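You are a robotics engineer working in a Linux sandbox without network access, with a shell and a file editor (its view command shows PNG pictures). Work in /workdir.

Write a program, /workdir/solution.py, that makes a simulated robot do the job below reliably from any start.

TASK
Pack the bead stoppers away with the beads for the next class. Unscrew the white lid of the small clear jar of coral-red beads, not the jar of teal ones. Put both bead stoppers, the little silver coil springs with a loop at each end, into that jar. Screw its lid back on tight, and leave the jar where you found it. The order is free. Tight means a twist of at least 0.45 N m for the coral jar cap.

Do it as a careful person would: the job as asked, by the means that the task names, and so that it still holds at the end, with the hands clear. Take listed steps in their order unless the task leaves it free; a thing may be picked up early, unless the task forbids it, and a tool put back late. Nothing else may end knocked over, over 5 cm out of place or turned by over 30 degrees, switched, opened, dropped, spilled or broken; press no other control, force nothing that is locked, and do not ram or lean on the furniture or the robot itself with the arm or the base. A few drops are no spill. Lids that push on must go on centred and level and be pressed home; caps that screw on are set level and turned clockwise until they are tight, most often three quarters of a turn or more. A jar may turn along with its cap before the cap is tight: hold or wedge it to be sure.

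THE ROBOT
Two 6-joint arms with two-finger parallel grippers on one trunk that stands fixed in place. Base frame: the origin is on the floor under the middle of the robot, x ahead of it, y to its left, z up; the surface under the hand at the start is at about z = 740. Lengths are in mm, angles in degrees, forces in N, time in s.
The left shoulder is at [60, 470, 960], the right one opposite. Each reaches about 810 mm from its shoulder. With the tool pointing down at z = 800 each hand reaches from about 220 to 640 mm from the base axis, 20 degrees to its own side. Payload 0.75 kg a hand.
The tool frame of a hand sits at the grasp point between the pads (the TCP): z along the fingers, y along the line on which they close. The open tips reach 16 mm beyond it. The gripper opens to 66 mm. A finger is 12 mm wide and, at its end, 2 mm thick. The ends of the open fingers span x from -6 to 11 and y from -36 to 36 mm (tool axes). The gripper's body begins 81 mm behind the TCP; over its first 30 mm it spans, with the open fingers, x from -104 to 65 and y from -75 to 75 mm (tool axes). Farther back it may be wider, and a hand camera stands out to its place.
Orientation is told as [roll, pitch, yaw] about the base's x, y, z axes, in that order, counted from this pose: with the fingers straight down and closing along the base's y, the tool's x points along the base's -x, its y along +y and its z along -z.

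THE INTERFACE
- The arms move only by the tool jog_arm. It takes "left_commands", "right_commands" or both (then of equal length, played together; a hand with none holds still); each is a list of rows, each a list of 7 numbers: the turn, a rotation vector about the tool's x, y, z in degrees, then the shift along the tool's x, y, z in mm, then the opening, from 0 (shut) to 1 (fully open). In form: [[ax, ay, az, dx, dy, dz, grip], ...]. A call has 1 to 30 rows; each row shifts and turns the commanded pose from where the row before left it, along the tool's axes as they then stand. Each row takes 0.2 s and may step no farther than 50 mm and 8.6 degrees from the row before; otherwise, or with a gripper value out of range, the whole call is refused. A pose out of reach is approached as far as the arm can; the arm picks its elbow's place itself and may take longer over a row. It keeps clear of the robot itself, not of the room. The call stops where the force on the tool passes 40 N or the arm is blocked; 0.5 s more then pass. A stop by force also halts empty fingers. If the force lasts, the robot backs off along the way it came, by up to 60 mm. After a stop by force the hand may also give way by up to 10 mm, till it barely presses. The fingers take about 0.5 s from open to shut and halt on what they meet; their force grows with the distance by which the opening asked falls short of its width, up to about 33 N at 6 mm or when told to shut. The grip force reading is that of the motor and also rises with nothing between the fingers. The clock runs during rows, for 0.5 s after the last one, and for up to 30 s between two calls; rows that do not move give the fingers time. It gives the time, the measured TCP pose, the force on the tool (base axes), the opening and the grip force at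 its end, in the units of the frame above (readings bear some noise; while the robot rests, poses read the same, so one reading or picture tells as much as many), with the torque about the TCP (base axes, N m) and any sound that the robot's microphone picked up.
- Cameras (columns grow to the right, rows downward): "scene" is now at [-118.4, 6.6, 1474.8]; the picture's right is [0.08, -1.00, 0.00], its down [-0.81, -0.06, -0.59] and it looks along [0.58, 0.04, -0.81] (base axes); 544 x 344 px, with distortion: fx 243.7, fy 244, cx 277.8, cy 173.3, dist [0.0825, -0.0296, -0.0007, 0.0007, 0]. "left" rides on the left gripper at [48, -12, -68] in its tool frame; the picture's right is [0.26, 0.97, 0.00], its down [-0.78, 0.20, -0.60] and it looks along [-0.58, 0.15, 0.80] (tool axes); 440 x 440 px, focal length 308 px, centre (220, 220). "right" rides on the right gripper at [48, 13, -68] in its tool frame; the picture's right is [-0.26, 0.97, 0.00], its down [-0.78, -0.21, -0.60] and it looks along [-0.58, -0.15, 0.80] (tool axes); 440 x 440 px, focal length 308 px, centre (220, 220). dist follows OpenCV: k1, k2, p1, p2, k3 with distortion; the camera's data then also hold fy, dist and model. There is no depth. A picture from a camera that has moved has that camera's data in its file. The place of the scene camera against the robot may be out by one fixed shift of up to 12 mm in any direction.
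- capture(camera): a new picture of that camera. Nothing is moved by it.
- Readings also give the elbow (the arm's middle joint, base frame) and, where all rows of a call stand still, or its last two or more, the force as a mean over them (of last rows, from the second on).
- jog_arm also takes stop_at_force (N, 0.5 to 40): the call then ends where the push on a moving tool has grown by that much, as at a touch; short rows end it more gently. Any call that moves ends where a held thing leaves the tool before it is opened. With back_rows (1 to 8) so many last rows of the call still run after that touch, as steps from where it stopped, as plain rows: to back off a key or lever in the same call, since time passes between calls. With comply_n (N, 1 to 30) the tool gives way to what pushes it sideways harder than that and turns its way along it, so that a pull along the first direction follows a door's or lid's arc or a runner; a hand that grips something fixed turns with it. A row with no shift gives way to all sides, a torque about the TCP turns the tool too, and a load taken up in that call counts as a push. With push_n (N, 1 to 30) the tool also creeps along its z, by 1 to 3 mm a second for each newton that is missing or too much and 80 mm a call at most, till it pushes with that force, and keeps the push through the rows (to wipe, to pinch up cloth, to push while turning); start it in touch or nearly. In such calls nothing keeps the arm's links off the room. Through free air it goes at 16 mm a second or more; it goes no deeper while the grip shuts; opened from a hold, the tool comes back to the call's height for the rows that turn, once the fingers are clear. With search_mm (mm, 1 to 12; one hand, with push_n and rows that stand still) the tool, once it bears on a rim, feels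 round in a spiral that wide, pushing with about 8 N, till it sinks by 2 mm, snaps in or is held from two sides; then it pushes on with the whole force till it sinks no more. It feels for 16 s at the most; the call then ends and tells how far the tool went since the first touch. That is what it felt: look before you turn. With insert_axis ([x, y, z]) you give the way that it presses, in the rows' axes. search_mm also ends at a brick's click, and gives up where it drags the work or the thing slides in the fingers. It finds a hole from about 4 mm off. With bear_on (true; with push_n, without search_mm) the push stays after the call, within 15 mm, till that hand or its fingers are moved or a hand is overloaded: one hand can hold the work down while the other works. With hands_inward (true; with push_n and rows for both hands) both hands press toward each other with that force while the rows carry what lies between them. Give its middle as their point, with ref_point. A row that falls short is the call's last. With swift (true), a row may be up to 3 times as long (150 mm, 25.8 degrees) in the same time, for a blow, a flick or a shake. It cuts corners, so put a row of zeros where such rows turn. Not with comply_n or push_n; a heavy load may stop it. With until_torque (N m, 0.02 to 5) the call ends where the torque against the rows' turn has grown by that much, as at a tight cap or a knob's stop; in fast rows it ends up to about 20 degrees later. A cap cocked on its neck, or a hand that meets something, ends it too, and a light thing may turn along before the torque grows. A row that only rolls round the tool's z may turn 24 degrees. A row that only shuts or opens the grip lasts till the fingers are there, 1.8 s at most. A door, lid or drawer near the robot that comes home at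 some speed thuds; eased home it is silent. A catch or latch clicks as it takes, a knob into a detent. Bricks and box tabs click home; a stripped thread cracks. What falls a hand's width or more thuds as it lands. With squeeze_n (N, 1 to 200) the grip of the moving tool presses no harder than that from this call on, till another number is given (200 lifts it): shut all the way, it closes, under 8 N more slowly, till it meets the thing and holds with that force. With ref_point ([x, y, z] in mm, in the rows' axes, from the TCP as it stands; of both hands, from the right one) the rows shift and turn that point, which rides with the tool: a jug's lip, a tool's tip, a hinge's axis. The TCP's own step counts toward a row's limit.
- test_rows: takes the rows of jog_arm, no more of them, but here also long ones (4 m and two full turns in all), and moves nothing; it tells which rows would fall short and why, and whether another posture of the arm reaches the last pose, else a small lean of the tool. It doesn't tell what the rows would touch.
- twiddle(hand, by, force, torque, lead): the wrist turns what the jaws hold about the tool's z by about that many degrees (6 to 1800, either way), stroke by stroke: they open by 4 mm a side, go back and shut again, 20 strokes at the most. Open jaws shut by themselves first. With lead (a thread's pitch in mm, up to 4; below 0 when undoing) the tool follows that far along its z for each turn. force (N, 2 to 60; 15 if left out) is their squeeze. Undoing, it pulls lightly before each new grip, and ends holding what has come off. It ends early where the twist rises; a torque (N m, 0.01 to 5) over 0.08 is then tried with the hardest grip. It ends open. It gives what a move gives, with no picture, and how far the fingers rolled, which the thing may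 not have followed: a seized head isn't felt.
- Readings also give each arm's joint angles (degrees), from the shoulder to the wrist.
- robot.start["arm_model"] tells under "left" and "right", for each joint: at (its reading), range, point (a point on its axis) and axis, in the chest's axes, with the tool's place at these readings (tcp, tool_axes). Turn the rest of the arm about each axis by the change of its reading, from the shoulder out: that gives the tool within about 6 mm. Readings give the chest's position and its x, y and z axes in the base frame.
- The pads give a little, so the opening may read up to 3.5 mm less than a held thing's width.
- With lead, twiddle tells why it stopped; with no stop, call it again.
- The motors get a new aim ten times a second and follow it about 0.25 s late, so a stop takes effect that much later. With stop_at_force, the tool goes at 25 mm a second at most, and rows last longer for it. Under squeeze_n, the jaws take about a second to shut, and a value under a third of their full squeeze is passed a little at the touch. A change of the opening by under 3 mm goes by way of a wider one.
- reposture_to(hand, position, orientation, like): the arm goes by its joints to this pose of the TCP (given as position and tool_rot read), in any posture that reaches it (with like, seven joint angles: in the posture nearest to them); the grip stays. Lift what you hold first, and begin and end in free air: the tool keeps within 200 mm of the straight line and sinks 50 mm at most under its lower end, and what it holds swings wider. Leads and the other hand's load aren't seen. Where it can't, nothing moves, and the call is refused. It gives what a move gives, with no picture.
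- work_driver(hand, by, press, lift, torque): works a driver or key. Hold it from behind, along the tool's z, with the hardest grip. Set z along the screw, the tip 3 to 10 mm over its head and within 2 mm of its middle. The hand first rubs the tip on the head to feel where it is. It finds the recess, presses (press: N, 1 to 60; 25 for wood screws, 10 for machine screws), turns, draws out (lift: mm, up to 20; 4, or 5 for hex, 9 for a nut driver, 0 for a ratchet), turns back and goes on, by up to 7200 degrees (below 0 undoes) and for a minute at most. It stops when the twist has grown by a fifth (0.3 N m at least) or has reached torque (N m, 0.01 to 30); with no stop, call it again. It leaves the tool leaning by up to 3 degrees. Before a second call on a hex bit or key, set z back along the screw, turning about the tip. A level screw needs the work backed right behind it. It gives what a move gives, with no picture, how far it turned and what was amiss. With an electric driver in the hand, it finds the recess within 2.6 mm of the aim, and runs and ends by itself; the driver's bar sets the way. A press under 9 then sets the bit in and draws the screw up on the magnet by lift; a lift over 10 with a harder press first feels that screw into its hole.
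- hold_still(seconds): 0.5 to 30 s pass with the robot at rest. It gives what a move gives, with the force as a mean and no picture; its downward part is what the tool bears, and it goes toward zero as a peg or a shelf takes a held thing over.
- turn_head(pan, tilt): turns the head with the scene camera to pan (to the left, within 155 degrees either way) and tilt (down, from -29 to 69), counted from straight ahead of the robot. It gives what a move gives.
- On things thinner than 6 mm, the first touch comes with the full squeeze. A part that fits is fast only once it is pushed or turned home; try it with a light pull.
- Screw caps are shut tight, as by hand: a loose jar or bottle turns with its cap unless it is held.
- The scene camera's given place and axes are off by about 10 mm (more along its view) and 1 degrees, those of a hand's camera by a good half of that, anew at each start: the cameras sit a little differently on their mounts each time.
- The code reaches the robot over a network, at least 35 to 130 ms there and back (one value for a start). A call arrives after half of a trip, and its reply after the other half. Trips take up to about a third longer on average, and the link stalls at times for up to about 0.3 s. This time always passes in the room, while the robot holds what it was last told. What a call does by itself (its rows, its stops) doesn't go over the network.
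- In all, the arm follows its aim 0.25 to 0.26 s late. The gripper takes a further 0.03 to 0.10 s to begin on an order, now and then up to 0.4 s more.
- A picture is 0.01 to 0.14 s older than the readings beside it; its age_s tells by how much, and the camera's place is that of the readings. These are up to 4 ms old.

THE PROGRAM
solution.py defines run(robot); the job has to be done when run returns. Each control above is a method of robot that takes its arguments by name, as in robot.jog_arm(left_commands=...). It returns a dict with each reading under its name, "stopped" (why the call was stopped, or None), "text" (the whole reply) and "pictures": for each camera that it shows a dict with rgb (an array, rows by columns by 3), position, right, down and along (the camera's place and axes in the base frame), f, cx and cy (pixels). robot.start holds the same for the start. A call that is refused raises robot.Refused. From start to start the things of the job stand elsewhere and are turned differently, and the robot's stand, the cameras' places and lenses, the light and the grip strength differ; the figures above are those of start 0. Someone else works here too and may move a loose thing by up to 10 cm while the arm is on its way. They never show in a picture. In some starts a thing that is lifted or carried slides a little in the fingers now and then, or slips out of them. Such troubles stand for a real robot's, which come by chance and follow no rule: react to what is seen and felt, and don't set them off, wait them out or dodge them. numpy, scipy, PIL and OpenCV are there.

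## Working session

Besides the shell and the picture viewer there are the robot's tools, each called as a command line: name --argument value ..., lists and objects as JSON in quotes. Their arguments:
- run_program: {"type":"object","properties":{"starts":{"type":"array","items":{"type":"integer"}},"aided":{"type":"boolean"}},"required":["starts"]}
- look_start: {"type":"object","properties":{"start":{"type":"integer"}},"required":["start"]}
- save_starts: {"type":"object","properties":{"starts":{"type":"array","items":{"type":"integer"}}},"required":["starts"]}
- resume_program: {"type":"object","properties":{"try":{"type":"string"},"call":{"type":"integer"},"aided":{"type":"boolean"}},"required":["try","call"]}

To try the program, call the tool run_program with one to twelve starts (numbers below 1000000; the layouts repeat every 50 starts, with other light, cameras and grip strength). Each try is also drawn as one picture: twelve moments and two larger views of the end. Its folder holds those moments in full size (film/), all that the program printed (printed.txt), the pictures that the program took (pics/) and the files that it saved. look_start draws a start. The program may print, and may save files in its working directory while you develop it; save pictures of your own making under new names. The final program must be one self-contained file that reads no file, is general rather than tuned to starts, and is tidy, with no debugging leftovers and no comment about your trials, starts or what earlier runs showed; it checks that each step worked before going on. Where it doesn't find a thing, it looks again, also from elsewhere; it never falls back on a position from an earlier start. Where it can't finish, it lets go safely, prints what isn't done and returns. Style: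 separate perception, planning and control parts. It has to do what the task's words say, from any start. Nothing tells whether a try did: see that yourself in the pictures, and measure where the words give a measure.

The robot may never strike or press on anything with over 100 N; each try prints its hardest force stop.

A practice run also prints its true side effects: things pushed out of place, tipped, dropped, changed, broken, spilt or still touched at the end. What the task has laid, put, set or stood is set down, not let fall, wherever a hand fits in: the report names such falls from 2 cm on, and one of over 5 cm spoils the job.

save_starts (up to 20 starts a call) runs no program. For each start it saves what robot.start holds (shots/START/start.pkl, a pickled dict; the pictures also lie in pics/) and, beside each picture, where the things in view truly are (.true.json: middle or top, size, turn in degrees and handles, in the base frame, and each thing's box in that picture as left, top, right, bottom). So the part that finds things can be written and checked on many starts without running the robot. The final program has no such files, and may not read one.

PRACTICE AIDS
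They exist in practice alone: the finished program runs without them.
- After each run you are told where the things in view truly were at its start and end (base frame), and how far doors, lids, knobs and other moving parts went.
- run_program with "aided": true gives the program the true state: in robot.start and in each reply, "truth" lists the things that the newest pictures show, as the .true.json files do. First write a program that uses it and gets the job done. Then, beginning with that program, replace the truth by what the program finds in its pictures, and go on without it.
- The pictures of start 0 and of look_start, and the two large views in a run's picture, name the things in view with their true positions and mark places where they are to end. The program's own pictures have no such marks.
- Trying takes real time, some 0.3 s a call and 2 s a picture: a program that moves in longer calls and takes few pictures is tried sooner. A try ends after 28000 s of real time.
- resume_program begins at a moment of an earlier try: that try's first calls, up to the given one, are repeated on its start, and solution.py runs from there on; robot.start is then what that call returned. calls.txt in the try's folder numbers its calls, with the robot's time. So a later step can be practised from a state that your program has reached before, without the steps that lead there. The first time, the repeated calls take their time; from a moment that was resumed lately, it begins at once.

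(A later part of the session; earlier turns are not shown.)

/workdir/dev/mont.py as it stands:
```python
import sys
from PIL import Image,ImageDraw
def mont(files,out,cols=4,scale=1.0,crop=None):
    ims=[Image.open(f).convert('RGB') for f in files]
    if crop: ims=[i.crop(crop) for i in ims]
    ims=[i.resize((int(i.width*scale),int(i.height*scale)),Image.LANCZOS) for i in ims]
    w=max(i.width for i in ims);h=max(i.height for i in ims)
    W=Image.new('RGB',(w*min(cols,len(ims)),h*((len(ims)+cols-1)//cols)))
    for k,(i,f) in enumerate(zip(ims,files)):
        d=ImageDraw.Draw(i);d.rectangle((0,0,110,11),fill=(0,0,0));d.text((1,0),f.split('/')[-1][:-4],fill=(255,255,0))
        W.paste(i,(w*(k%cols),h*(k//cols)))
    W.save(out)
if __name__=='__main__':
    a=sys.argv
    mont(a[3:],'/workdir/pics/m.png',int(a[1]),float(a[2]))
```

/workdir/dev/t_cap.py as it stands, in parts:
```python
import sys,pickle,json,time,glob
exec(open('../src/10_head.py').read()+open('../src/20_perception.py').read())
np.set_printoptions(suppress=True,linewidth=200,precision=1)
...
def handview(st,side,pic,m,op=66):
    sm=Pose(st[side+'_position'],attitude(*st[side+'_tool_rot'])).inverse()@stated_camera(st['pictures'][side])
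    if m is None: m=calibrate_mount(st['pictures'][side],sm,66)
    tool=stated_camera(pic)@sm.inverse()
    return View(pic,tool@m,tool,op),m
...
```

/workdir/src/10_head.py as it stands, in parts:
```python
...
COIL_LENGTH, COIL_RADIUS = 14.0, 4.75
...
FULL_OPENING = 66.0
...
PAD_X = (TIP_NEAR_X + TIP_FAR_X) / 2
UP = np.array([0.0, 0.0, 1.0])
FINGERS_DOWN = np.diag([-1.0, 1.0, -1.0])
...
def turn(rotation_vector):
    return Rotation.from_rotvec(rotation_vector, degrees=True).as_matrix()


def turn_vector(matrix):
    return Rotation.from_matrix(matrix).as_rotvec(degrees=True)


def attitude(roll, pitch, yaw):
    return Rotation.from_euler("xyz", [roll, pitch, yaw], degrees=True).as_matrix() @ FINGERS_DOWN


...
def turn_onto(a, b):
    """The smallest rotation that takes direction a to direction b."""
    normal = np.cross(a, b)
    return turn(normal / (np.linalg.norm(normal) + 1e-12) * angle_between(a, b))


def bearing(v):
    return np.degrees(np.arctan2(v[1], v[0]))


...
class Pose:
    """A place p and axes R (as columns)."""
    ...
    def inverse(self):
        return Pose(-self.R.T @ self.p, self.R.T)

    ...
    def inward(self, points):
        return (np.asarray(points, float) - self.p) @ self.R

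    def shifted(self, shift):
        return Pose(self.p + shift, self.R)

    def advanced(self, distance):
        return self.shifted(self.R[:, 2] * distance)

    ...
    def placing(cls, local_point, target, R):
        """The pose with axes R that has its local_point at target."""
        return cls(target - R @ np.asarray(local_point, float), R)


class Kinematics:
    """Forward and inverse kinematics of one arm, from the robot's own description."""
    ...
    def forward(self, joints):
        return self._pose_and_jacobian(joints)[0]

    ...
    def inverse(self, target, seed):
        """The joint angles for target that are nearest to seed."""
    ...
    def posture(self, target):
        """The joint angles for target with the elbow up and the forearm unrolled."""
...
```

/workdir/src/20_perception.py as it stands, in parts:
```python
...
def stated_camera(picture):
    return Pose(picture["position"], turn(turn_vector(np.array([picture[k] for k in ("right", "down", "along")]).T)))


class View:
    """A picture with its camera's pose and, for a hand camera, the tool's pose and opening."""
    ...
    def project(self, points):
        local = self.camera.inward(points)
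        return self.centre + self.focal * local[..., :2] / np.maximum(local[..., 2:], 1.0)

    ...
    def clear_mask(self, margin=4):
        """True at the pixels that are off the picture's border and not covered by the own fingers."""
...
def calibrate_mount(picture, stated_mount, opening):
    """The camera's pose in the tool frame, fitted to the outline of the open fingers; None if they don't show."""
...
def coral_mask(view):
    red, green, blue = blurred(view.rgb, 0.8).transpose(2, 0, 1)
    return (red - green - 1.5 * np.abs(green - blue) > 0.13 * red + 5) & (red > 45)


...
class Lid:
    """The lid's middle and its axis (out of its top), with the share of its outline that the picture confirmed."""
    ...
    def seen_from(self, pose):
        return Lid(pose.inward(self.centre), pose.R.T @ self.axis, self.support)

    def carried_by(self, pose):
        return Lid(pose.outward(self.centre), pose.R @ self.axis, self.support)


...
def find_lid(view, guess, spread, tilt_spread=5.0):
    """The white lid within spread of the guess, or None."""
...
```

```bash
cd /workdir; sed -i 's/^LID_RADIUS, LID_HEIGHT, LID_BEVEL = .*/LID_RADIUS, LID_HEIGHT, LID_BEVEL = 28.5, 11.4, 0.6/' src/10_head.py
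cat > src/40_control.py <<'E'


# ---------------------------------------------------------------------------------------------------------------------
# Control
# ---------------------------------------------------------------------------------------------------------------------

class Rig:
    """The robot with its latest readings."""

    def __init__(self, robot):
        self.robot, self.reading = robot, dict(robot.start)

    def call(self, control, **arguments):
        reply = getattr(self.robot, control)(**arguments)
        self.reading.update({key: value for key, value in reply.items() if key != "pictures"})
        return reply

    def picture(self, camera):
        return self.call("capture", camera=camera)["pictures"][camera]

    def scene_view(self):
        picture = self.picture("scene")
        return View(picture, stated_camera(picture))


class Arm:
    """One arm with its gripper and camera.

    Friction holds each joint still until its aim has crossed a dead band. The arm keeps track of where in that band
    each aim lies (slack, from -1 to 1) and adds the crossing to every move. The hand's true attitude differs from the
    one that is read; lean is the turn between the two, as last measured by the camera.
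    """

    ROW_SHIFT, ROW_TURN, ROWS = 45.0, 8.0, 30

    def __init__(self, rig, side):
        self.rig, self.side = rig, side
        self.kinematics = Kinematics(rig.robot.start, side)
        self.lean, self.slack, self.grip = np.eye(3), np.zeros(6), 1.0
        self.aim = self.read_pose
        self.stated_mount = self.read_pose.inverse() @ stated_camera(rig.robot.start["pictures"][side])
        self.mount = None

    def read(self, name):
        return self.rig.reading[f"{self.side}_{name}"]

    @property
    def read_pose(self):
        return Pose(self.read("position"), attitude(*self.read("tool_rot")))

    @property
    def pose(self):
        pose = self.read_pose
        return Pose(pose.p, self.lean @ pose.R)

    @property
    def joints(self):
        return self.kinematics.inverse(self.read_pose, np.array(self.read("joint angles"))[self.kinematics.moving])

    @property
    def opening(self):
        return self.read("opening")

    def as_read(self, pose):
        return Pose(pose.p, self.lean.T @ pose.R)

    def look(self):
        return View(self.rig.picture(self.side), self.pose @ self.mount, self.pose, self.opening)

    def level_by(self, lid):
        """Correct the hand's attitude by a lid that is known to be level; gives the lid in the corrected frame."""
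        in_hand = lid.seen_from(self.pose)
        self.lean = turn_onto(lid.axis, UP) @ self.lean
        return in_hand.carried_by(self.pose)

    def _dead_band(self):
        reach = np.linalg.norm((self.pose.p - self.kinematics.shoulder)[:2])
        return np.array([0.08, 0.42 + 0.0011 * reach, 0.33, 0.22, 0.25, 0.12])

    def _rows(self, aims):
        """Rows through these aims, none of them longer than a row may be."""
        rows = []
        for aim in aims:
            start, spin = self.aim, turn_vector(aim.R @ self.aim.R.T)
            count = int(max(np.linalg.norm(aim.p - start.p) / self.ROW_SHIFT, np.linalg.norm(spin) / self.ROW_TURN)) + 1
            for share in np.arange(1, count + 1) / count:
                following = Pose(start.p + share * (aim.p - start.p), turn(share * spin) @ start.R)
                step = self.aim.inverse() @ following
                rows.append([*turn_vector(step.R), *step.p, self.grip])
                self.aim = following
        return rows

    def play(self, rows, **options):
        """Run rows; gives the reason if they were stopped."""
        for first in range(0, len(rows), self.ROWS):
            batch = np.array(rows[first:first + self.ROWS], float).tolist()
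            reply = self.rig.call("jog_arm", **{f"{self.side}_commands": batch}, **options)
            if reply["stopped"]:
                self.forget_aim()
                return reply["stopped"]
        return None

    def forget_aim(self):
        self.aim, self.slack = self.read_pose, np.zeros(6)

    def _follow(self, path, **options):
        """Go through a list of joint angles, allowing for the dead bands."""
        band, start = self._dead_band(), self.joints
        middle = self.kinematics.inverse(self.aim, start) - start - band * self.slack
        aims, previous = [], start
        for joints in path:
            self.slack = np.clip(self.slack + (joints - previous) / 0.07, -1, 1)
            aims.append(self.kinematics.forward(joints + middle + band * self.slack))
            previous = joints
        stopped = self.play(self._rows(aims + aims[-1:]), **options)
        wanted = previous - start
        stuck = (np.abs(wanted) > 0.12) & ((self.joints - start) * wanted < 0.3 * wanted ** 2)
        self.slack[stuck] *= 0.75
        return stopped

    def move(self, target, step=25.0, **options):
        """Move along a straight line, by step mm a row."""
        start, target = self.read_pose, self.as_read(target)
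        spin = turn_vector(target.R @ start.R.T)
        count = int(max(np.linalg.norm(target.p - start.p) / step, np.linalg.norm(spin) / 6.5)) + 1
        path = [self.joints]
        for share in np.arange(1, count + 1) / count:
            waypoint = Pose(start.p + share * (target.p - start.p), turn(share * spin) @ start.R)
            path.append(self.kinematics.inverse(waypoint, path[-1]))
        return self._follow(path[1:], **options)

    def swing(self, target):
        """Move by the joints into the arm's plain posture for target."""
        start, goal = self.joints, self.kinematics.posture(self.as_read(target))
        here, there = self.read_pose, self.as_read(target)
        count = int(max(np.abs(goal - start).max() / 6, np.linalg.norm(there.p - here.p) / 28,
                        np.linalg.norm(turn_vector(there.R @ here.R.T)) / 6)) + 1
        return self._follow([start + (goal - start) * share for share in np.arange(1, count + 1) / count])

    def settle(self, target, within=1.2, step=25.0, tries=6):
        """Move straight to target and correct what is left; tells whether it got there."""
        for _ in range(tries):
            miss = self.pose.inverse() @ target
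            if np.linalg.norm(miss.p) < within and np.linalg.norm(turn_vector(miss.R)) < 0.6 * within:
                return True
            if self.move(target, step):
                return False
        return np.linalg.norm(self.pose.p - target.p) < 2.5 * within

    def roll(self, angle, lead=0.0, pace=7.5, **options):
        """Turn the wrist about the tool's z, going along it by lead mm for each whole turn."""
        count = int(abs(angle) / pace) + 1
        step = Pose(UP * lead * angle / 360 / count, turn(UP * angle / count))
        for _ in range(count):
            self.aim = self.aim @ step
        self.slack[5] = np.sign(angle)
        return self.play([[0, 0, angle / count, *step.p, self.grip]] * count, **options)

    def set_grip(self, opening, squeeze=200):
        self.grip = float(np.clip(opening / FULL_OPENING, 0, 1))
        self.play([[0, 0, 0, 0, 0, 0, self.grip]] * 2, squeeze_n=squeeze)
E
cat > dev/dbg.py <<'E'


import pickle as _pk, re as _re
np.set_printoptions(suppress=True, linewidth=220, precision=1)
LOG = []
def say(*a): print(*a)
def tr(rig, name): return [t for t in rig.reading.get('truth', []) if t['name'] == name]
def trs(rig):
    return ' '.join(f"{n[-7:]}{t['centre']}y{t['yaw']:.0f}t{t['tilt']}".replace('.0', '') for n in ('coral bead jar', 'coral jar cap', 'spring bead stopper') for t in tr(rig, n))
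_look = Arm.look
def _logged_look(self):
    v = _look(self)
    LOG.append(dict(side=self.side, rgb=v.rgb.astype(np.uint8), cam=(v.camera.p, v.camera.R), tool=(v.tool.p, v.tool.R), opening=v.opening,
                    f=v.focal[0], truth=self.rig.reading.get('truth'), time=self.rig.reading['time'], lean=self.lean))
    return v
Arm.look = _logged_look
def dump(): _pk.dump(LOG, open('views.pkl', 'wb'))
E
cat > dev/exp1.py <<'E'


def run(robot):
    try: exp(robot)
    finally: dump()
def exp(robot):
    rig=Rig(robot); L,R=Arm(rig,'left'),Arm(rig,'right')
    for a in (L,R): a.mount=calibrate_mount(robot.start['pictures'][a.side],a.stated_mount,66)
    J=np.array(tr(rig,'coral jar cap')[0]['centre'])
    R.move(Pose(J+[0,0,130],FINGERS_DOWN))
    lid=R.level_by(find_lid(R.look(),Lid(J),30)); say('R lid',lid.centre-J,turn_vector(R.lean))
    S=attitude(0,-90,bearing(J-L.kinematics.shoulder)); at=[PAD_X,0,3]
    ll=Lid(J)
    hold=lambda: Pose.placing(at,ll.centre-UP*39,S)
    L.swing(hold().advanced(-130).shifted(UP*70))
    for back,spread in ((100,None),(60,30),(25,8),(0,8),(0,6)):
        if spread:
            ll=L.level_by(find_lid(L.look(),ll,spread)); say('L lid',ll.centre-J,turn_vector(L.lean),L.pose.inward(ll.centre),round(ll.support,2))
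        t=rig.reading['time']; ok=L.settle(hold().advanced(-back),4 if back>50 else 1.2); say('  settle',ok,L.pose.p-hold().advanced(-back).p,round(rig.reading['time']-t,1))
    L.set_grip(0); say('held',L.opening,L.read('grip_force'),trs(rig))
    l2=find_lid(L.look(),ll,6); say('L lid',l2.centre-J,l2.axis*57.3,L.pose.inward(l2.centre))
    R.settle(Pose(lid.centre+UP*55,FINGERS_DOWN),3)
    for q6 in (-160,-80,0,80,160):
        R.roll(q6-R.joints[5],pace=20); lid=find_lid(R.look(),lid,12); say('R roll',q6,lid.centre-J,lid.axis*57.3,round(lid.support,2))
    at=[0,0,9.3]
    for back in (20,0,0):
        T=Pose.placing(at,lid.centre,turn_onto(-R.pose.R[:,2],lid.axis)@R.pose.R).advanced(-back)
        t=rig.reading['time']; ok=R.settle(T,1.0); 
        lid=find_lid(R.look(),lid,6); h=lid.seen_from(R.pose); say('R lid',ok,round(rig.reading['time']-t,1),R.pose.p-T.p,h.centre,h.axis*57.3,round(lid.support,2))
    rig.picture('scene')
    R.set_grip(0); say('cap',R.opening,R.read('grip_force'),trs(rig))
    for i in range(8):
        st=R.roll(-40,3.0)
        lid=find_lid(R.look(),lid,6) or lid; h=lid.seen_from(R.pose)
        say(round(R.joints[5]),st,R.read('ft_force'),R.read('ft_torque'),R.pose.p,h.centre,h.axis*57.3,trs(rig))
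    L.look()
    for i in range(3):
        st=R.move(R.pose.advanced(-4))
        lid=find_lid(R.look(),lid,6) or lid; h=lid.seen_from(R.pose)
        say('pull',st,R.read('ft_force'),R.pose.p,h.centre,h.axis*57.3,trs(rig))
    L.look()
E
cat src/10_head.py src/20_perception.py src/40_control.py dev/dbg.py dev/exp1.py > solution.py
```

```text
(no output)
```

run_program --starts '[0]' --aided true

```text
start 0: the program ran to its end; ended at 71 s after 71 calls; force stops 0; side effects: jar coral is still touched; jar coral/cap is still touched; picture: runs/007_start0/film.png
truly, at the start (base frame, mm): coral bead jar middle [350.0, -150.0, 836.0], turned -90.0 degrees; spring bead stopper middle [418.0, 144.0, 745.0], turned 5.0 degrees; spring bead stopper middle [439.0, 37.0, 745.0], turned -92.0 degrees; coral jar cap middle [350.0, -150.0, 869.0], turned -90.0 degrees; acrylic block middle [350.0, -150.0, 770.0], turned -90.0 degrees; silver band ring middle [500.0, 50.0, 742.0], turned -90.0 degrees; silver signet ring middle [500.0, 10.0, 744.0], turned -90.0 degrees; repair dish middle [540.0, 160.0, 752.0], turned -90.0 degrees; silver bangle middle [570.0, 30.0, 743.0], turned -90.0 degrees; round resin pendant middle [530.0, -110.0, 742.0], turned -90.0 degrees; oval resin pendant middle [530.0, -170.0, 742.0], turned -90.0 degrees; bead dish middle [515.0, 310.0, 757.0], turned -90.0 degrees
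truly, at the end (base frame, mm): coral bead jar middle [352.0, -150.0, 844.0], turned -90.0 degrees; coral jar cap middle [352.0, -150.0, 893.0], turned -130.0 degrees; acrylic block middle [350.0, -150.0, 770.0], turned -90.0 degrees; round resin pendant middle [530.0, -110.0, 742.0], turned -90.0 degrees; silver signet ring middle [500.0, 10.0, 744.0], turned -90.0 degrees; silver bangle middle [570.0, 30.0, 743.0], turned -90.0 degrees; hand mirror middle [585.0, -315.0, 746.0], turned 0.0 degrees; repair dish middle [540.0, 160.0, 752.0], turned -90.0 degrees; lamp tray middle [765.0, -160.0, 759.0], slid to 0.0 (shut 0.0, open 100.0); bead scale middle [585.0, -510.0, 749.0], turned -90.0 degrees
truly, parts that move: lamp timer key slides from 0 (shut) to 2 (open) mm: -0 at the start, -0 to -0 on the way, -0 at the end; cleaner start key slides from 0 (shut) to 2 (open) mm: -0 at the start, -0 to -0 on the way, -0 at the end; lamp tray slides from 0 (shut) to 100 (open) mm: 0 at the start, 0 to 0 on the way, 0 at the end
2t0
L lid [ 3.3  6.  10.3] [ 0.2  0.8 57.3] [-36.9  -0.    3.3]
R roll -160 [-0.8 -1.6  1.1] [ 3.1 -2.6 57.2] 0.98
R roll -80 [-0.2 -0.4  1.9] [ 2.5 -2.4 57.2] 0.94
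R roll 0 [ 1.2 -0.9  2.8] [ 1.5 -3.2 57.2] 0.86
R roll 80 [ 1.3 -2.2  2.6] [ 0.7 -1.3 57.3] 0.96
R roll 160 [ 0.1 -2.5  4.1] [ 1.4 -4.1 57.1] 0.9
R lid True 6.3 [0.8 0.  2. ] [-0.6 -0.3 29.6] [  0.7  -0.4 -57.3] 0.94
R lid True 2.4 [-0.2  0.1 -0.2] [-0.9  1.3  8.4] [  0.8   0.1 -57.3] 0.99
R lid True 3.3 [0.4 0.6 0. ] [-0.6 -0.3  8.6] [  0.1  -0.1 -57.3] 0.99
cap 58.8 33.0 ead jar[351, -149, 843]y-90t0 jar cap[351, -149, 876]y-90t0
118 None [-1.1, -0.2, 3.6] [-0.06, 0.34, -0.17] [ 353.2 -153.7  885.7] [-0.6 -0.   8.5] [ -0.1   0.1 -57.3] ead jar[352, -149, 843]y-90t0 jar cap[352, -149, 877]y-51t0
77 None [0.4, 1.6, 2.6] [-0.1, -0.16, -0.08] [ 353.4 -153.5  885.8] [-0.6 -0.   8.6] [  0.4   0.  -57.3] ead jar[352, -149, 843]y-90t1 jar cap[352, -149, 877]y-11t1
38 None [-6.4, -5.2, -0.7] [0.55, -0.5, -0.13] [ 353.3 -153.3  886.2] [-0.6 -0.   8.6] [  0.3   0.1 -57.3] ead jar[352, -149, 842]y-90t1 jar cap[352, -149, 877]y29t1
-2 None [-3.4, -3.0, 2.4] [0.22, 0.04, -0.16] [ 353.1 -153.   886.8] [-0.6 -0.   8.6] [  0.6  -0.3 -57.3] ead jar[352, -149, 843]y-90t1 jar cap[352, -149, 878]y69t1 stopper[439, 37, 745]y-92t0
-42 None [-10.0, -9.1, -0.5] [0.56, -0.54, -0.11] [ 353.2 -152.7  887.2] [-0.6 -0.   8.5] [  0.8  -0.2 -57.3] ead jar[352, -149, 843]y-90t1 jar cap[352, -149, 878]y109t1 stopper[418, 144, 745]y5t0 stopper[439, 37, 745]y-92t0
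-82 None [-1.7, -1.1, 1.2] [0.28, -0.07, -0.14] [ 353.4 -152.5  887.6] [-0.5 -0.   8.5] [  1.   -0.2 -57.3] ead jar[352, -149, 843]y-90t1 jar cap[353, -149, 879]y149t1 stopper[418, 144, 745]y5t0
-123 None [-3.2, -2.7, -0.7] [0.4, -0.38, -0.13] [ 353.3 -152.8  887.9] [-0.6  0.   8.6] [  1.2   0.5 -57.3] ead jar[352, -149, 842]y-90t1 jar cap[353, -149, 879]y-170t1
-163 None [-1.4, -1.4, 0.0] [0.34, -0.39, 0.01] [ 353.4 -152.9  888.1] [-0.6 -0.   8.4] [  0.5   0.3 -57.3] ead jar[352, -149, 842]y-90t1 jar cap[353, -149, 879]y-130t1
pull None [3.1, 3.8, -7.5] [ 352.5 -154.5  892.5] [-0.6 -0.   8.5] [  0.7   0.3 -57.3] ead jar[351, -149, 843]y-90t1 jar cap[352, -150, 885]y-130t1
pull None [-0.3, -0.5, -8.8] [ 352.7 -154.5  896.3] [-0.6 -0.   8.5] [  0.7   0.3 -57.3] ead jar[351, -150, 843]y-90t1 jar cap[352, -150, 887]y-130t1
pull None [-0.8, -0.8, -8.8] [ 353.  -154.1  901.2] [-0.6 -0.   8.5] [  0.8   0.3 -57.3] ead jar[352, -150, 844]y-90t1 jar cap[352, -150, 892]y-130t1
```

```bash
cd /workdir/runs/007_start0; head -14 printed.txt; python3 /workdir/dev/mont.py 4 1 $(ls pics/*left.png | sed -n '3p;5p;6p;8p') $(ls pics/*right.png | sed -n '4p;7p;10p;21p')
```

```text
R lid [-0.7  2.5 -1.3] [ 3.5 -0.6  0. ]
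  settle True [ 2.4  0.7 -0.5] 1.6
L lid [6.4 7.1 8.8] [0.8 2.2 0. ] [-48.7   4.1  97.6] 0.99
  settle True [-1.1  1.  -1.5] 1.7
L lid [5.5 6.5 9.4] [0.8 2.  0. ] [-38.8  -0.2  64.3] 0.97
  settle True [ 0.9  0.7 -0.7] 6.4
L lid [4.2 5.6 9.6] [0.9 1.7 0. ] [-37.4  -2.1  28.4] 0.96
  settle True [-1.  -0.4 -0.5] 3.5
L lid [ 3.6  5.5 10.1] [ 0.4  1.6 -0. ] [-37.3   0.6   3.2] 0.74
  settle True [-0.4 -0.2 -1. ] 0.0
held 52.2 33.3 ead jar[350, -150, 836]y-90t0 jar cap[350, -150, 870]y-90t0 stopper[439, 37, 745]y-92t0
L lid [ 3.3  6.  10.3] [ 0.2  0.8 57.3] [-36.9  -0.    3.3]
R roll -160 [-0.8 -1.6  1.1] [ 3.1 -2.6 57.2] 0.98
R roll -80 [-0.2 -0.4  1.9] [ 2.5 -2.4 57.2] 0.94
```

View /workdir/pics/m.png

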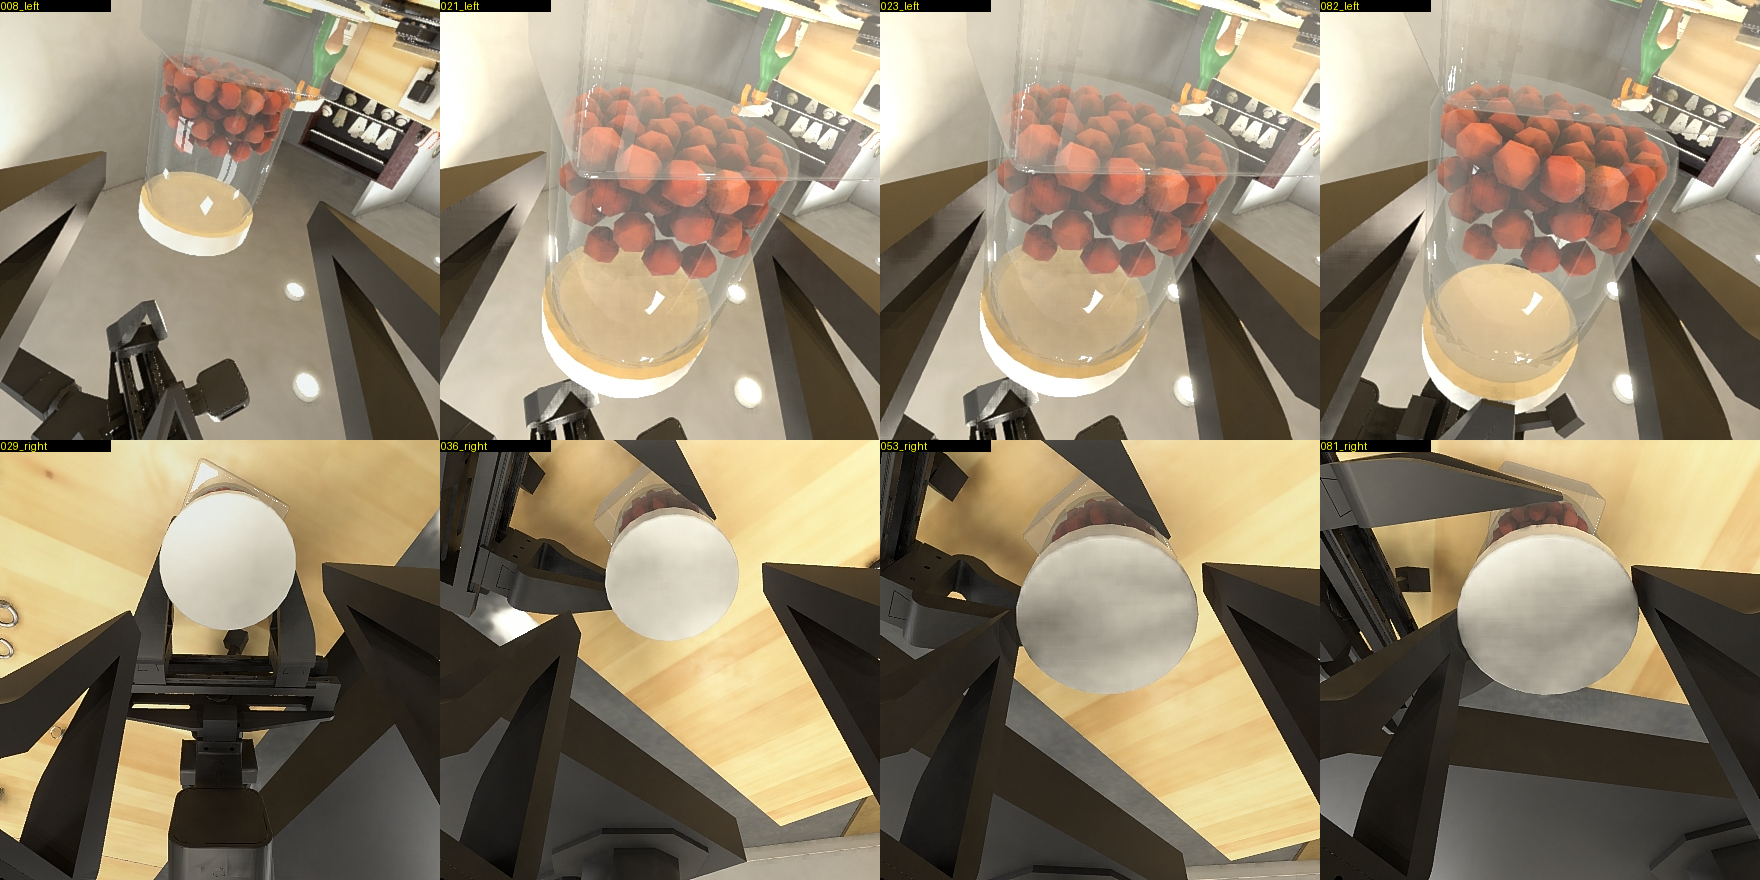

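```bash
cd /workdir; python3 - <<'E'
p='src/40_control.py'
s=open(p).read()
a=s.index('    Friction holds each joint'); b=s.index('    ROW_SHIFT')
s=s[:a]+'''    Friction holds each joint still until its aim is far enough ahead of it. The arm learns that lead for both
    directions, adds it to every move and takes it back afterwards, so that the joints don't creep. The hand's true
    attitude differs from the one that is read; lean is the turn between the two, as last measured by the camera.
    """

'''+s[b:]
s=s.replace("""        self.lean, self.slack, self.grip = np.eye(3), np.zeros(6), 1.0
        self.aim = self.read_pose
""","""        self.lean, self.grip = np.eye(3), 1.0
        self.band_scale = np.ones(6)
        self.forget_aim()
""")
s=s.replace("return np.array([0.08, 0.42 + 0.0011 * reach, 0.33, 0.22, 0.25, 0.12])","return np.array([0.1, 0.5 + 0.0012 * reach, 0.4, 0.28, 0.3, 0.15])")
a=s.index('    def forget_aim'); b=s.index('    def move(')
s=s[:a]+'''    def forget_aim(self):
        self.aim, self.idle_lead = self.read_pose, np.zeros(6)

    def _follow(self, path, **options):
        """Go through a list of joint angles, allowing for friction, and learn from where the joints come to rest."""
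        band, start = self._dead_band() * self.band_scale, self.joints
        aims, previous, way = [], start, np.zeros(6)
        for joints in path:
            way = np.clip(way + (joints - previous) / 0.08, -1, 1)
            aims.append(self.kinematics.forward(joints + self.idle_lead + band * way))
            previous = joints
        aims += [aims[-1], aims[-1], self.kinematics.forward(previous + self.idle_lead)]
        stopped = self.play(self._rows(aims), **options)
        if not stopped:
            short = np.where(np.abs(way) > 0.99, previous - self.joints, 0.0)
            widening = np.where(np.abs(previous - start) < 3, 0.4 * short * way, 0.0)
            scale = np.clip(self.band_scale + widening / self._dead_band(), 0.6, 1.6)
            self.idle_lead += 0.9 * short - (scale - self.band_scale) * self._dead_band() * way
            self.band_scale = scale
        return stopped

'''+s[b:]
s=s.replace("        self.slack[5] = np.sign(angle)\n","")
open(p,'w').write(s)
E
cat > src/25_stoppers.py <<'E'


# --- The stoppers ----------------------------------------------------------------------------------------------------

class Stopper:
    """The middle of a stopper's coil, the bearing of its axis and how well the picture fits a stopper."""

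    def __init__(self, centre, heading, score):
        self.centre, self.heading, self.score = np.array(centre, float), heading, score


def stopper_templates(heading, pitch, size):
    """Zero-mean filters for the coil and for each loop, at pitch mm a pixel."""
    half = int(26 * size / pitch)
    rows, columns = np.mgrid[-half:half + 1, -half:half + 1] * pitch / size
    c, s = np.cos(np.radians(heading)), np.sin(np.radians(heading))
    along, across = c * columns + s * rows, c * rows - s * columns

    def contrast(inside, around):
        return (inside / inside.sum() - around / around.sum()).astype(np.float32)

    def soft(distance):
        return np.clip(0.5 - distance / pitch, 0, 1)

    outside = np.maximum(np.abs(along) - COIL_LENGTH / 2, np.abs(across) - COIL_RADIUS)
    filters = [contrast(soft(outside + 0.4), soft(np.abs(outside - 2.6) - 1.6))]
    for end in (-1, 1):
        off_wire = np.abs(np.hypot((along - end * LOOP_ALONG) / LOOP_RADII[0], (across - LOOP_ACROSS) / LOOP_RADII[1]) - 1)
        off_wire = off_wire * np.mean(LOOP_RADII)
        beyond = outside > 1.5
        filters.append(contrast(np.exp(-(off_wire / 0.9) ** 2) * beyond, soft(np.abs(off_wire - 2.8) - 0.9) * beyond))
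    return filters


class TopView:
    """A square of a level plane as seen from above: how dark and how metallic each spot is against the wood."""

    def __init__(self, view, centre, half_width, pitch):
        steps = np.arange(-half_width, half_width + pitch / 2, pitch)
        self.points = centre + np.stack([*np.meshgrid(steps, steps), np.zeros((len(steps),) * 2)], -1)
        self.pitch = pitch
        pixels = view.project(self.points).astype(np.float32)
        self.clear = cv2.remap(view.clear_mask(2).astype(np.uint8), pixels, None, cv2.INTER_NEAREST) > 0
        self.clear &= view.camera.inward(self.points)[..., 2] > 30
        rgb = cv2.remap(view.rgb, pixels, None, cv2.INTER_LINEAR, borderMode=cv2.BORDER_REPLICATE)
        wood = cv2.medianBlur(rgb.astype(np.uint8), 2 * int(14 / pitch) + 1).astype(np.float32) + 5
        ratio = (rgb + 5) / wood
        self.dark = np.clip(1 - ratio[..., 0], -0.1, 0.7) * self.clear
        self.metal = np.clip(ratio[..., 2] - ratio[..., 0], -0.05, 0.4) * self.clear
        self.on_wood = wood[..., 0] > 1.08 * wood[..., 2]

    def match(self, heading, size=1.0):
        """How well each spot fits a stopper at that heading: the coil's part and the weaker loop's part."""
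        coil, *loops = stopper_templates(heading, self.pitch, size)
        return (cv2.filter2D(self.dark, -1, coil), np.minimum(*[cv2.filter2D(self.metal, -1, loop) for loop in loops]))

    def score(self, heading, size=1.0):
        coil, loops = self.match(heading, size)
        return np.sqrt(np.clip(coil, 0, None) * np.clip(loops + 0.01, 0, None)) * self.clear * self.on_wood


def find_stoppers(view, centre, half_width, least_score):
    """The stoppers that lie in a square about centre, at its height; the clearest first."""
    top = TopView(view, centre, half_width + 25, 1.0 if half_width > 70 else 0.6)
    headings = np.arange(0, 360, 15)
    scores = np.array([top.score(heading) for heading in headings])
    best, found = scores.max(0), []
    while best.max() > least_score:
        spot = np.unravel_index(best.argmax(), best.shape)
        found.append(Stopper(top.points[spot], headings[scores[(slice(None), *spot)].argmax()], best[spot]))
        best[np.linalg.norm(top.points - top.points[spot], axis=2) < 15] = 0
    return found


def refine_stopper(view, stopper):
    """The stopper's heading and, from its size in a close picture, its distance."""
    top = TopView(view, stopper.centre, 34, 0.4)
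    near = np.linalg.norm(top.points - stopper.centre, axis=2) < 5

    def fit(heading, size):
        score = top.score(heading, size) * near
        return score.max(), heading, size, top.points[np.unravel_index(score.argmax(), score.shape)]

    score, heading, size, point = fit(stopper.heading, 1.0)
    for sizes, turns in ((np.arange(0.86, 1.15, 0.04), (-9, 0, 9)), (np.arange(0.97, 1.035, 0.01), (-3, 0, 3))):
        score, heading, size, point = max((fit(heading + a, size * b) for a in turns for b in sizes), key=lambda f: f[0])
    return Stopper(view.camera.p + (point - view.camera.p) / size, heading, score)
E
sed -i 's/^COIL_LENGTH, COIL_RADIUS = .*/COIL_LENGTH, COIL_RADIUS = 14.0, 4.75\nLOOP_ALONG, LOOP_ACROSS, LOOP_RADII = 12.3, 3.3, (5.2, 7.3)/' src/10_head.py
cd dev; sed -i "s#open('../src/20_perception.py').read())#open('../src/20_perception.py').read()+open('../src/25_stoppers.py').read())#" t_cap.py
cat > t_st.py <<'E'
from t_cap import *
st=pickle.load(open('../shots/0/start.pkl','rb')); m=None; ims=[]
for r in pickle.load(open('../runs/004_start0/log.pkl','rb'))[1:7]:
    v,m=handview(st,'left',r['pictures']['left'],m)
    for s in find_stoppers(v,np.r_[v.tool.p[:2],745],60,0.08)[:1]:
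        s2=refine_stopper(v,s); print(v.tool.p,s.centre,s.heading,round(s.score,3),s2.centre,s2.heading,round(s2.score,3))
        t=TopView(v,s2.centre,25,0.125)
        px=v.project(t.points).astype(np.float32); im=cv2.remap(v.rgb,px,None,cv2.INTER_CUBIC).clip(0,255).astype(np.uint8)
        R=turn(UP*s2.heading)[:2,:2]; a=np.linspace(0,6.28,24)
        P=[np.c_[e*LOOP_ALONG+LOOP_RADII[0]*np.cos(a),LOOP_ACROSS+LOOP_RADII[1]*np.sin(a)] for e in(-1,1)]+[np.array([[1,1],[1,-1],[-1,1],[-1,-1]])*[COIL_LENGTH/2,COIL_RADIUS]]
        for p in np.vstack(P)@R.T: cv2.circle(im,tuple((p*8+200).astype(int)),2,(0,200,0),-1)
        ims.append(im)
cv2.imwrite('../pics/m.png',np.hstack([ims[0],ims[1],ims[-1]])[...,::-1])
E
time python3 t_st.py
```

```text
[400.9 141.7 856.7] [414.9 132.9 745. ] 0 0.214 [411.8 132.8 753.4] 3 0.269
[416.  142.2 795.8] [415.  136.4 745. ] 0 0.144 [412.6 135.4 751.6] 3 0.186
[417.9 141.7 795.5] [415.1 136.5 745. ] 0 0.165 [412.7 135.5 751.6] 3 0.221
[419.6 140.5 795.3] [415.6 136.5 745. ] 0 0.166 [412.9 135.8 751.6] 3 0.219
[419.6 140.5 795.1] [415.6 135.9 745. ] 0 0.172 [413.3 135.7 750.4] 3 0.218
[438.8  36.4 792.5] [434.2  30.6 745. ] 270 0.167 [430.2  30.7 753.5] 267 0.24
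real	0m3.874s
user	0m3.827s
sys	0m0.152s
```

View /workdir/pics/m.png

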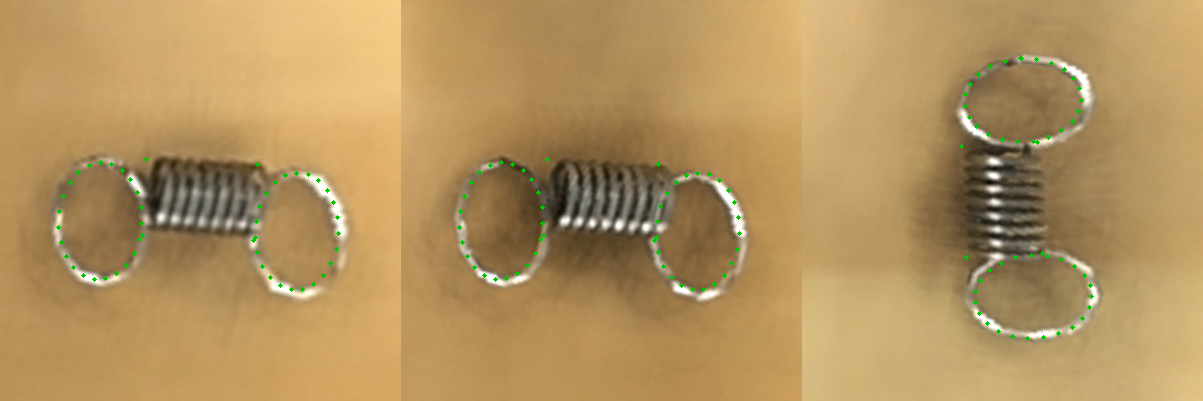

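```bash
cd /workdir; sed -i 's/^LOOP_ALONG, LOOP_ACROSS, LOOP_RADII = .*/LOOP_ALONG, LOOP_ACROSS, LOOP_RADII = 12.15, 3.3, (5.45, 7.6)/; s/^COIL_LENGTH, COIL_RADIUS = .*/COIL_LENGTH, COIL_RADIUS = 13.5, 4.7/' src/10_head.py; cd dev; cat > t_st2.py <<'E'
from t_cap import *
tp=[];fp=[];tiles=[]
for s in range(40):
    st=pickle.load(open(f'../shots/{s}/start.pkl','rb'))
    T=json.load(open(f'../shots/{s}/pics/000_left.true.json'))['things']
    S=[t for t in T if 'stopper' in t['name'] and 'box' in t]
    v,m=handview(st,'left',st['pictures']['left'],None)
    F=find_stoppers(v,np.array([420,100,745.]),220,0.035)
    hit=[0]*len(S); o=[]
    for f in F:
        u=v.project(f.centre); k=[i for i,t in enumerate(S) if t['box'][0]<u[0]<t['box'][2] and t['box'][1]<u[1]<t['box'][3]]
        if k: hit[k[0]]=max(hit[k[0]],f.score)
        else: o.append((f.score,f.centre))
    tp+=hit; fp.append(max([a for a,_ in o]+[0]))
    J=np.array([t for t in T if t['name']=='coral jar cap'][0]['centre']) if any(t['name']=='coral jar cap' for t in T) else None
    if fp[-1]>.06: print(s,np.round(np.array(hit)*100),[(round(a*100),c[:2].round()) for a,c in o[:2]])
    vs=View(st['pictures']['scene'],stated_camera(st['pictures']['scene']))
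    b=[t for t in json.load(open(f'../shots/{s}/pics/000_scene.true.json'))['things'] if t['name']=='coral bead jar'][0]['box']
    c=((b[0]+b[2])/2,(b[1]+b[3])/2)
    a=cv2.getRectSubPix(vs.rgb.astype(np.uint8),(36,36),c); mm=cv2.getRectSubPix(coral_mask(vs).astype(np.uint8)*255,(36,36),c)
    tiles.append(cv2.resize(np.hstack([a,np.dstack([mm]*3)]),None,fx=2.5,fy=2.5,interpolation=cv2.INTER_NEAREST))
print(np.sort(np.round(np.array(tp)*100))); print(np.sort(np.round(np.array(fp)*100)))
cv2.imwrite('../pics/m.png',np.vstack([np.hstack(tiles[i:i+8]) for i in range(0,40,8)])[...,::-1])
E
time python3 t_st2.py | sed 's/array//g'
```

```text
0 [20. 12.] [(11, ([540., 272.])), (11, ([580.,   9.]))]
1 [19. 24.] [(11, ([589., -12.])), (11, ([538., -35.]))]
2 [16. 14.] [(8, ([580.,  35.])), (8, ([556., 138.]))]
3 [24. 20.] [(11, ([630.,  84.])), (9, ([628.,  67.]))]
4 [17. 16.] [(12, ([653.,   5.])), (10, ([304., 199.]))]
5 [19. 19.] [(10, ([665., 103.])), (10, ([536.,   7.]))]
6 [11. 24.] [(9, ([607., -37.])), (9, ([248., 132.]))]
7 [22. 14.] [(11, ([604.,  75.])), (11, ([602.,  54.]))]
8 [12. 17.] [(11, ([283., 202.])), (10, ([635., 283.]))]
9 [20. 19.] [(10, ([622.,  49.])), (10, ([550., 135.]))]
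10 [24. 22.] [(12, ([655., 324.])), (11, ([598.,   2.]))]
11 [20. 18.] [(10, ([592., 308.])), (9, ([579.,  16.]))]
12 [18. 22.] [(10, ([264.,  43.])), (10, ([273., 215.]))]
13 [18. 18.] [(10, ([492., 167.])), (10, ([502., 155.]))]
14 [ 7. 12.] [(8, ([309., 129.])), (8, ([307., 100.]))]
15 [14. 12.] [(9, ([665.,  33.])), (9, ([634.,  43.]))]
16 [13. 20.] [(10, ([285.,  52.])), (9, ([279., 168.]))]
17 [13. 21.] [(11, ([253., 219.])), (10, ([665.,  27.]))]
18 [23. 24.] [(10, ([265., 258.])), (10, ([588., 321.]))]
19 [ 0. 11.] [(10, ([559.,  42.])), (10, ([654.,  46.]))]
20 [17. 15.] [(10, ([240., 152.])), (10, ([240., 167.]))]
21 [15. 17.] [(10, ([595.,  65.])), (10, ([646.,  89.]))]
22 [12. 16.] [(10, ([608.,  19.])), (10, ([658.,  52.]))]
23 [20. 13.] [(10, ([247., 211.])), (9, ([634.,   5.]))]
24 [20. 15.] [(10, ([607., -28.])), (10, ([608., -13.]))]
25 [16. 19.] [(11, ([242., 184.])), (10, ([652.,  11.]))]
26 [15. 14.] [(11, ([277.,  93.])), (10, ([275., 219.]))]
27 [18. 15.] [(9, ([622.,  31.])), (9, ([576., 283.]))]
28 [17. 13.] [(9, ([651.,  62.])), (8, ([605., 179.]))]
29 [20. 15.] [(13, ([564., 109.])), (10, ([563.,  94.]))]
30 [18. 16.] [(11, ([613.,  34.])), (10, ([612.,  18.]))]
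31 [10. 16.] [(10, ([318., 126.])), (8, ([316., 273.]))]
32 [20. 23.] [(12, ([643.,  75.])), (12, ([614., 345.]))]
33 [16. 11.] [(11, ([300., 176.])), (9, ([619.,  26.]))]
34 [18. 20.] [(10, ([527.,   6.])), (9, ([503., 112.]))]
35 [24. 14.] [(11, ([594., -10.])), (10, ([594.,   5.]))]
36 [16. 17.] [(9, ([299., 101.])), (9, ([630.,  79.]))]
37 [16. 15.] [(11, ([300., -76.])), (11, ([289., 182.]))]
38 [19. 19.] [(12, ([665., -95.])), (11, ([314., 177.]))]
39 [24. 16.] [(10, ([571.,  -6.])), (9, ([524., -30.]))]
[ 0.  7. 10. 11. 11. 11. 12. 12. 12. 12. 12. 13. 13. 13. 13. 14. 14. 14. 14. 14. 15. 15. 15. 15. 15. 15. 15. 16. 16. 16. 16. 16. 16. 16. 16. 16. 16. 17. 17. 17. 17. 17. 17. 18. 18. 18. 18. 18. 18.
 18. 19. 19. 19. 19. 19. 19. 19. 20. 20. 20. 20. 20. 20. 20. 20. 20. 20. 21. 22. 22. 22. 23. 23. 24. 24. 24. 24. 24. 24. 24.]
[ 8.  8.  9.  9.  9.  9.  9. 10. 10. 10. 10. 10. 10. 10. 10. 10. 10. 10. 10. 10. 10. 10. 10. 11. 11. 11. 11. 11. 11. 11. 11. 11. 11. 11. 11. 12. 12. 12. 12. 13.]
real	0m32.557s
user	0m32.017s
sys	0m0.773s
```

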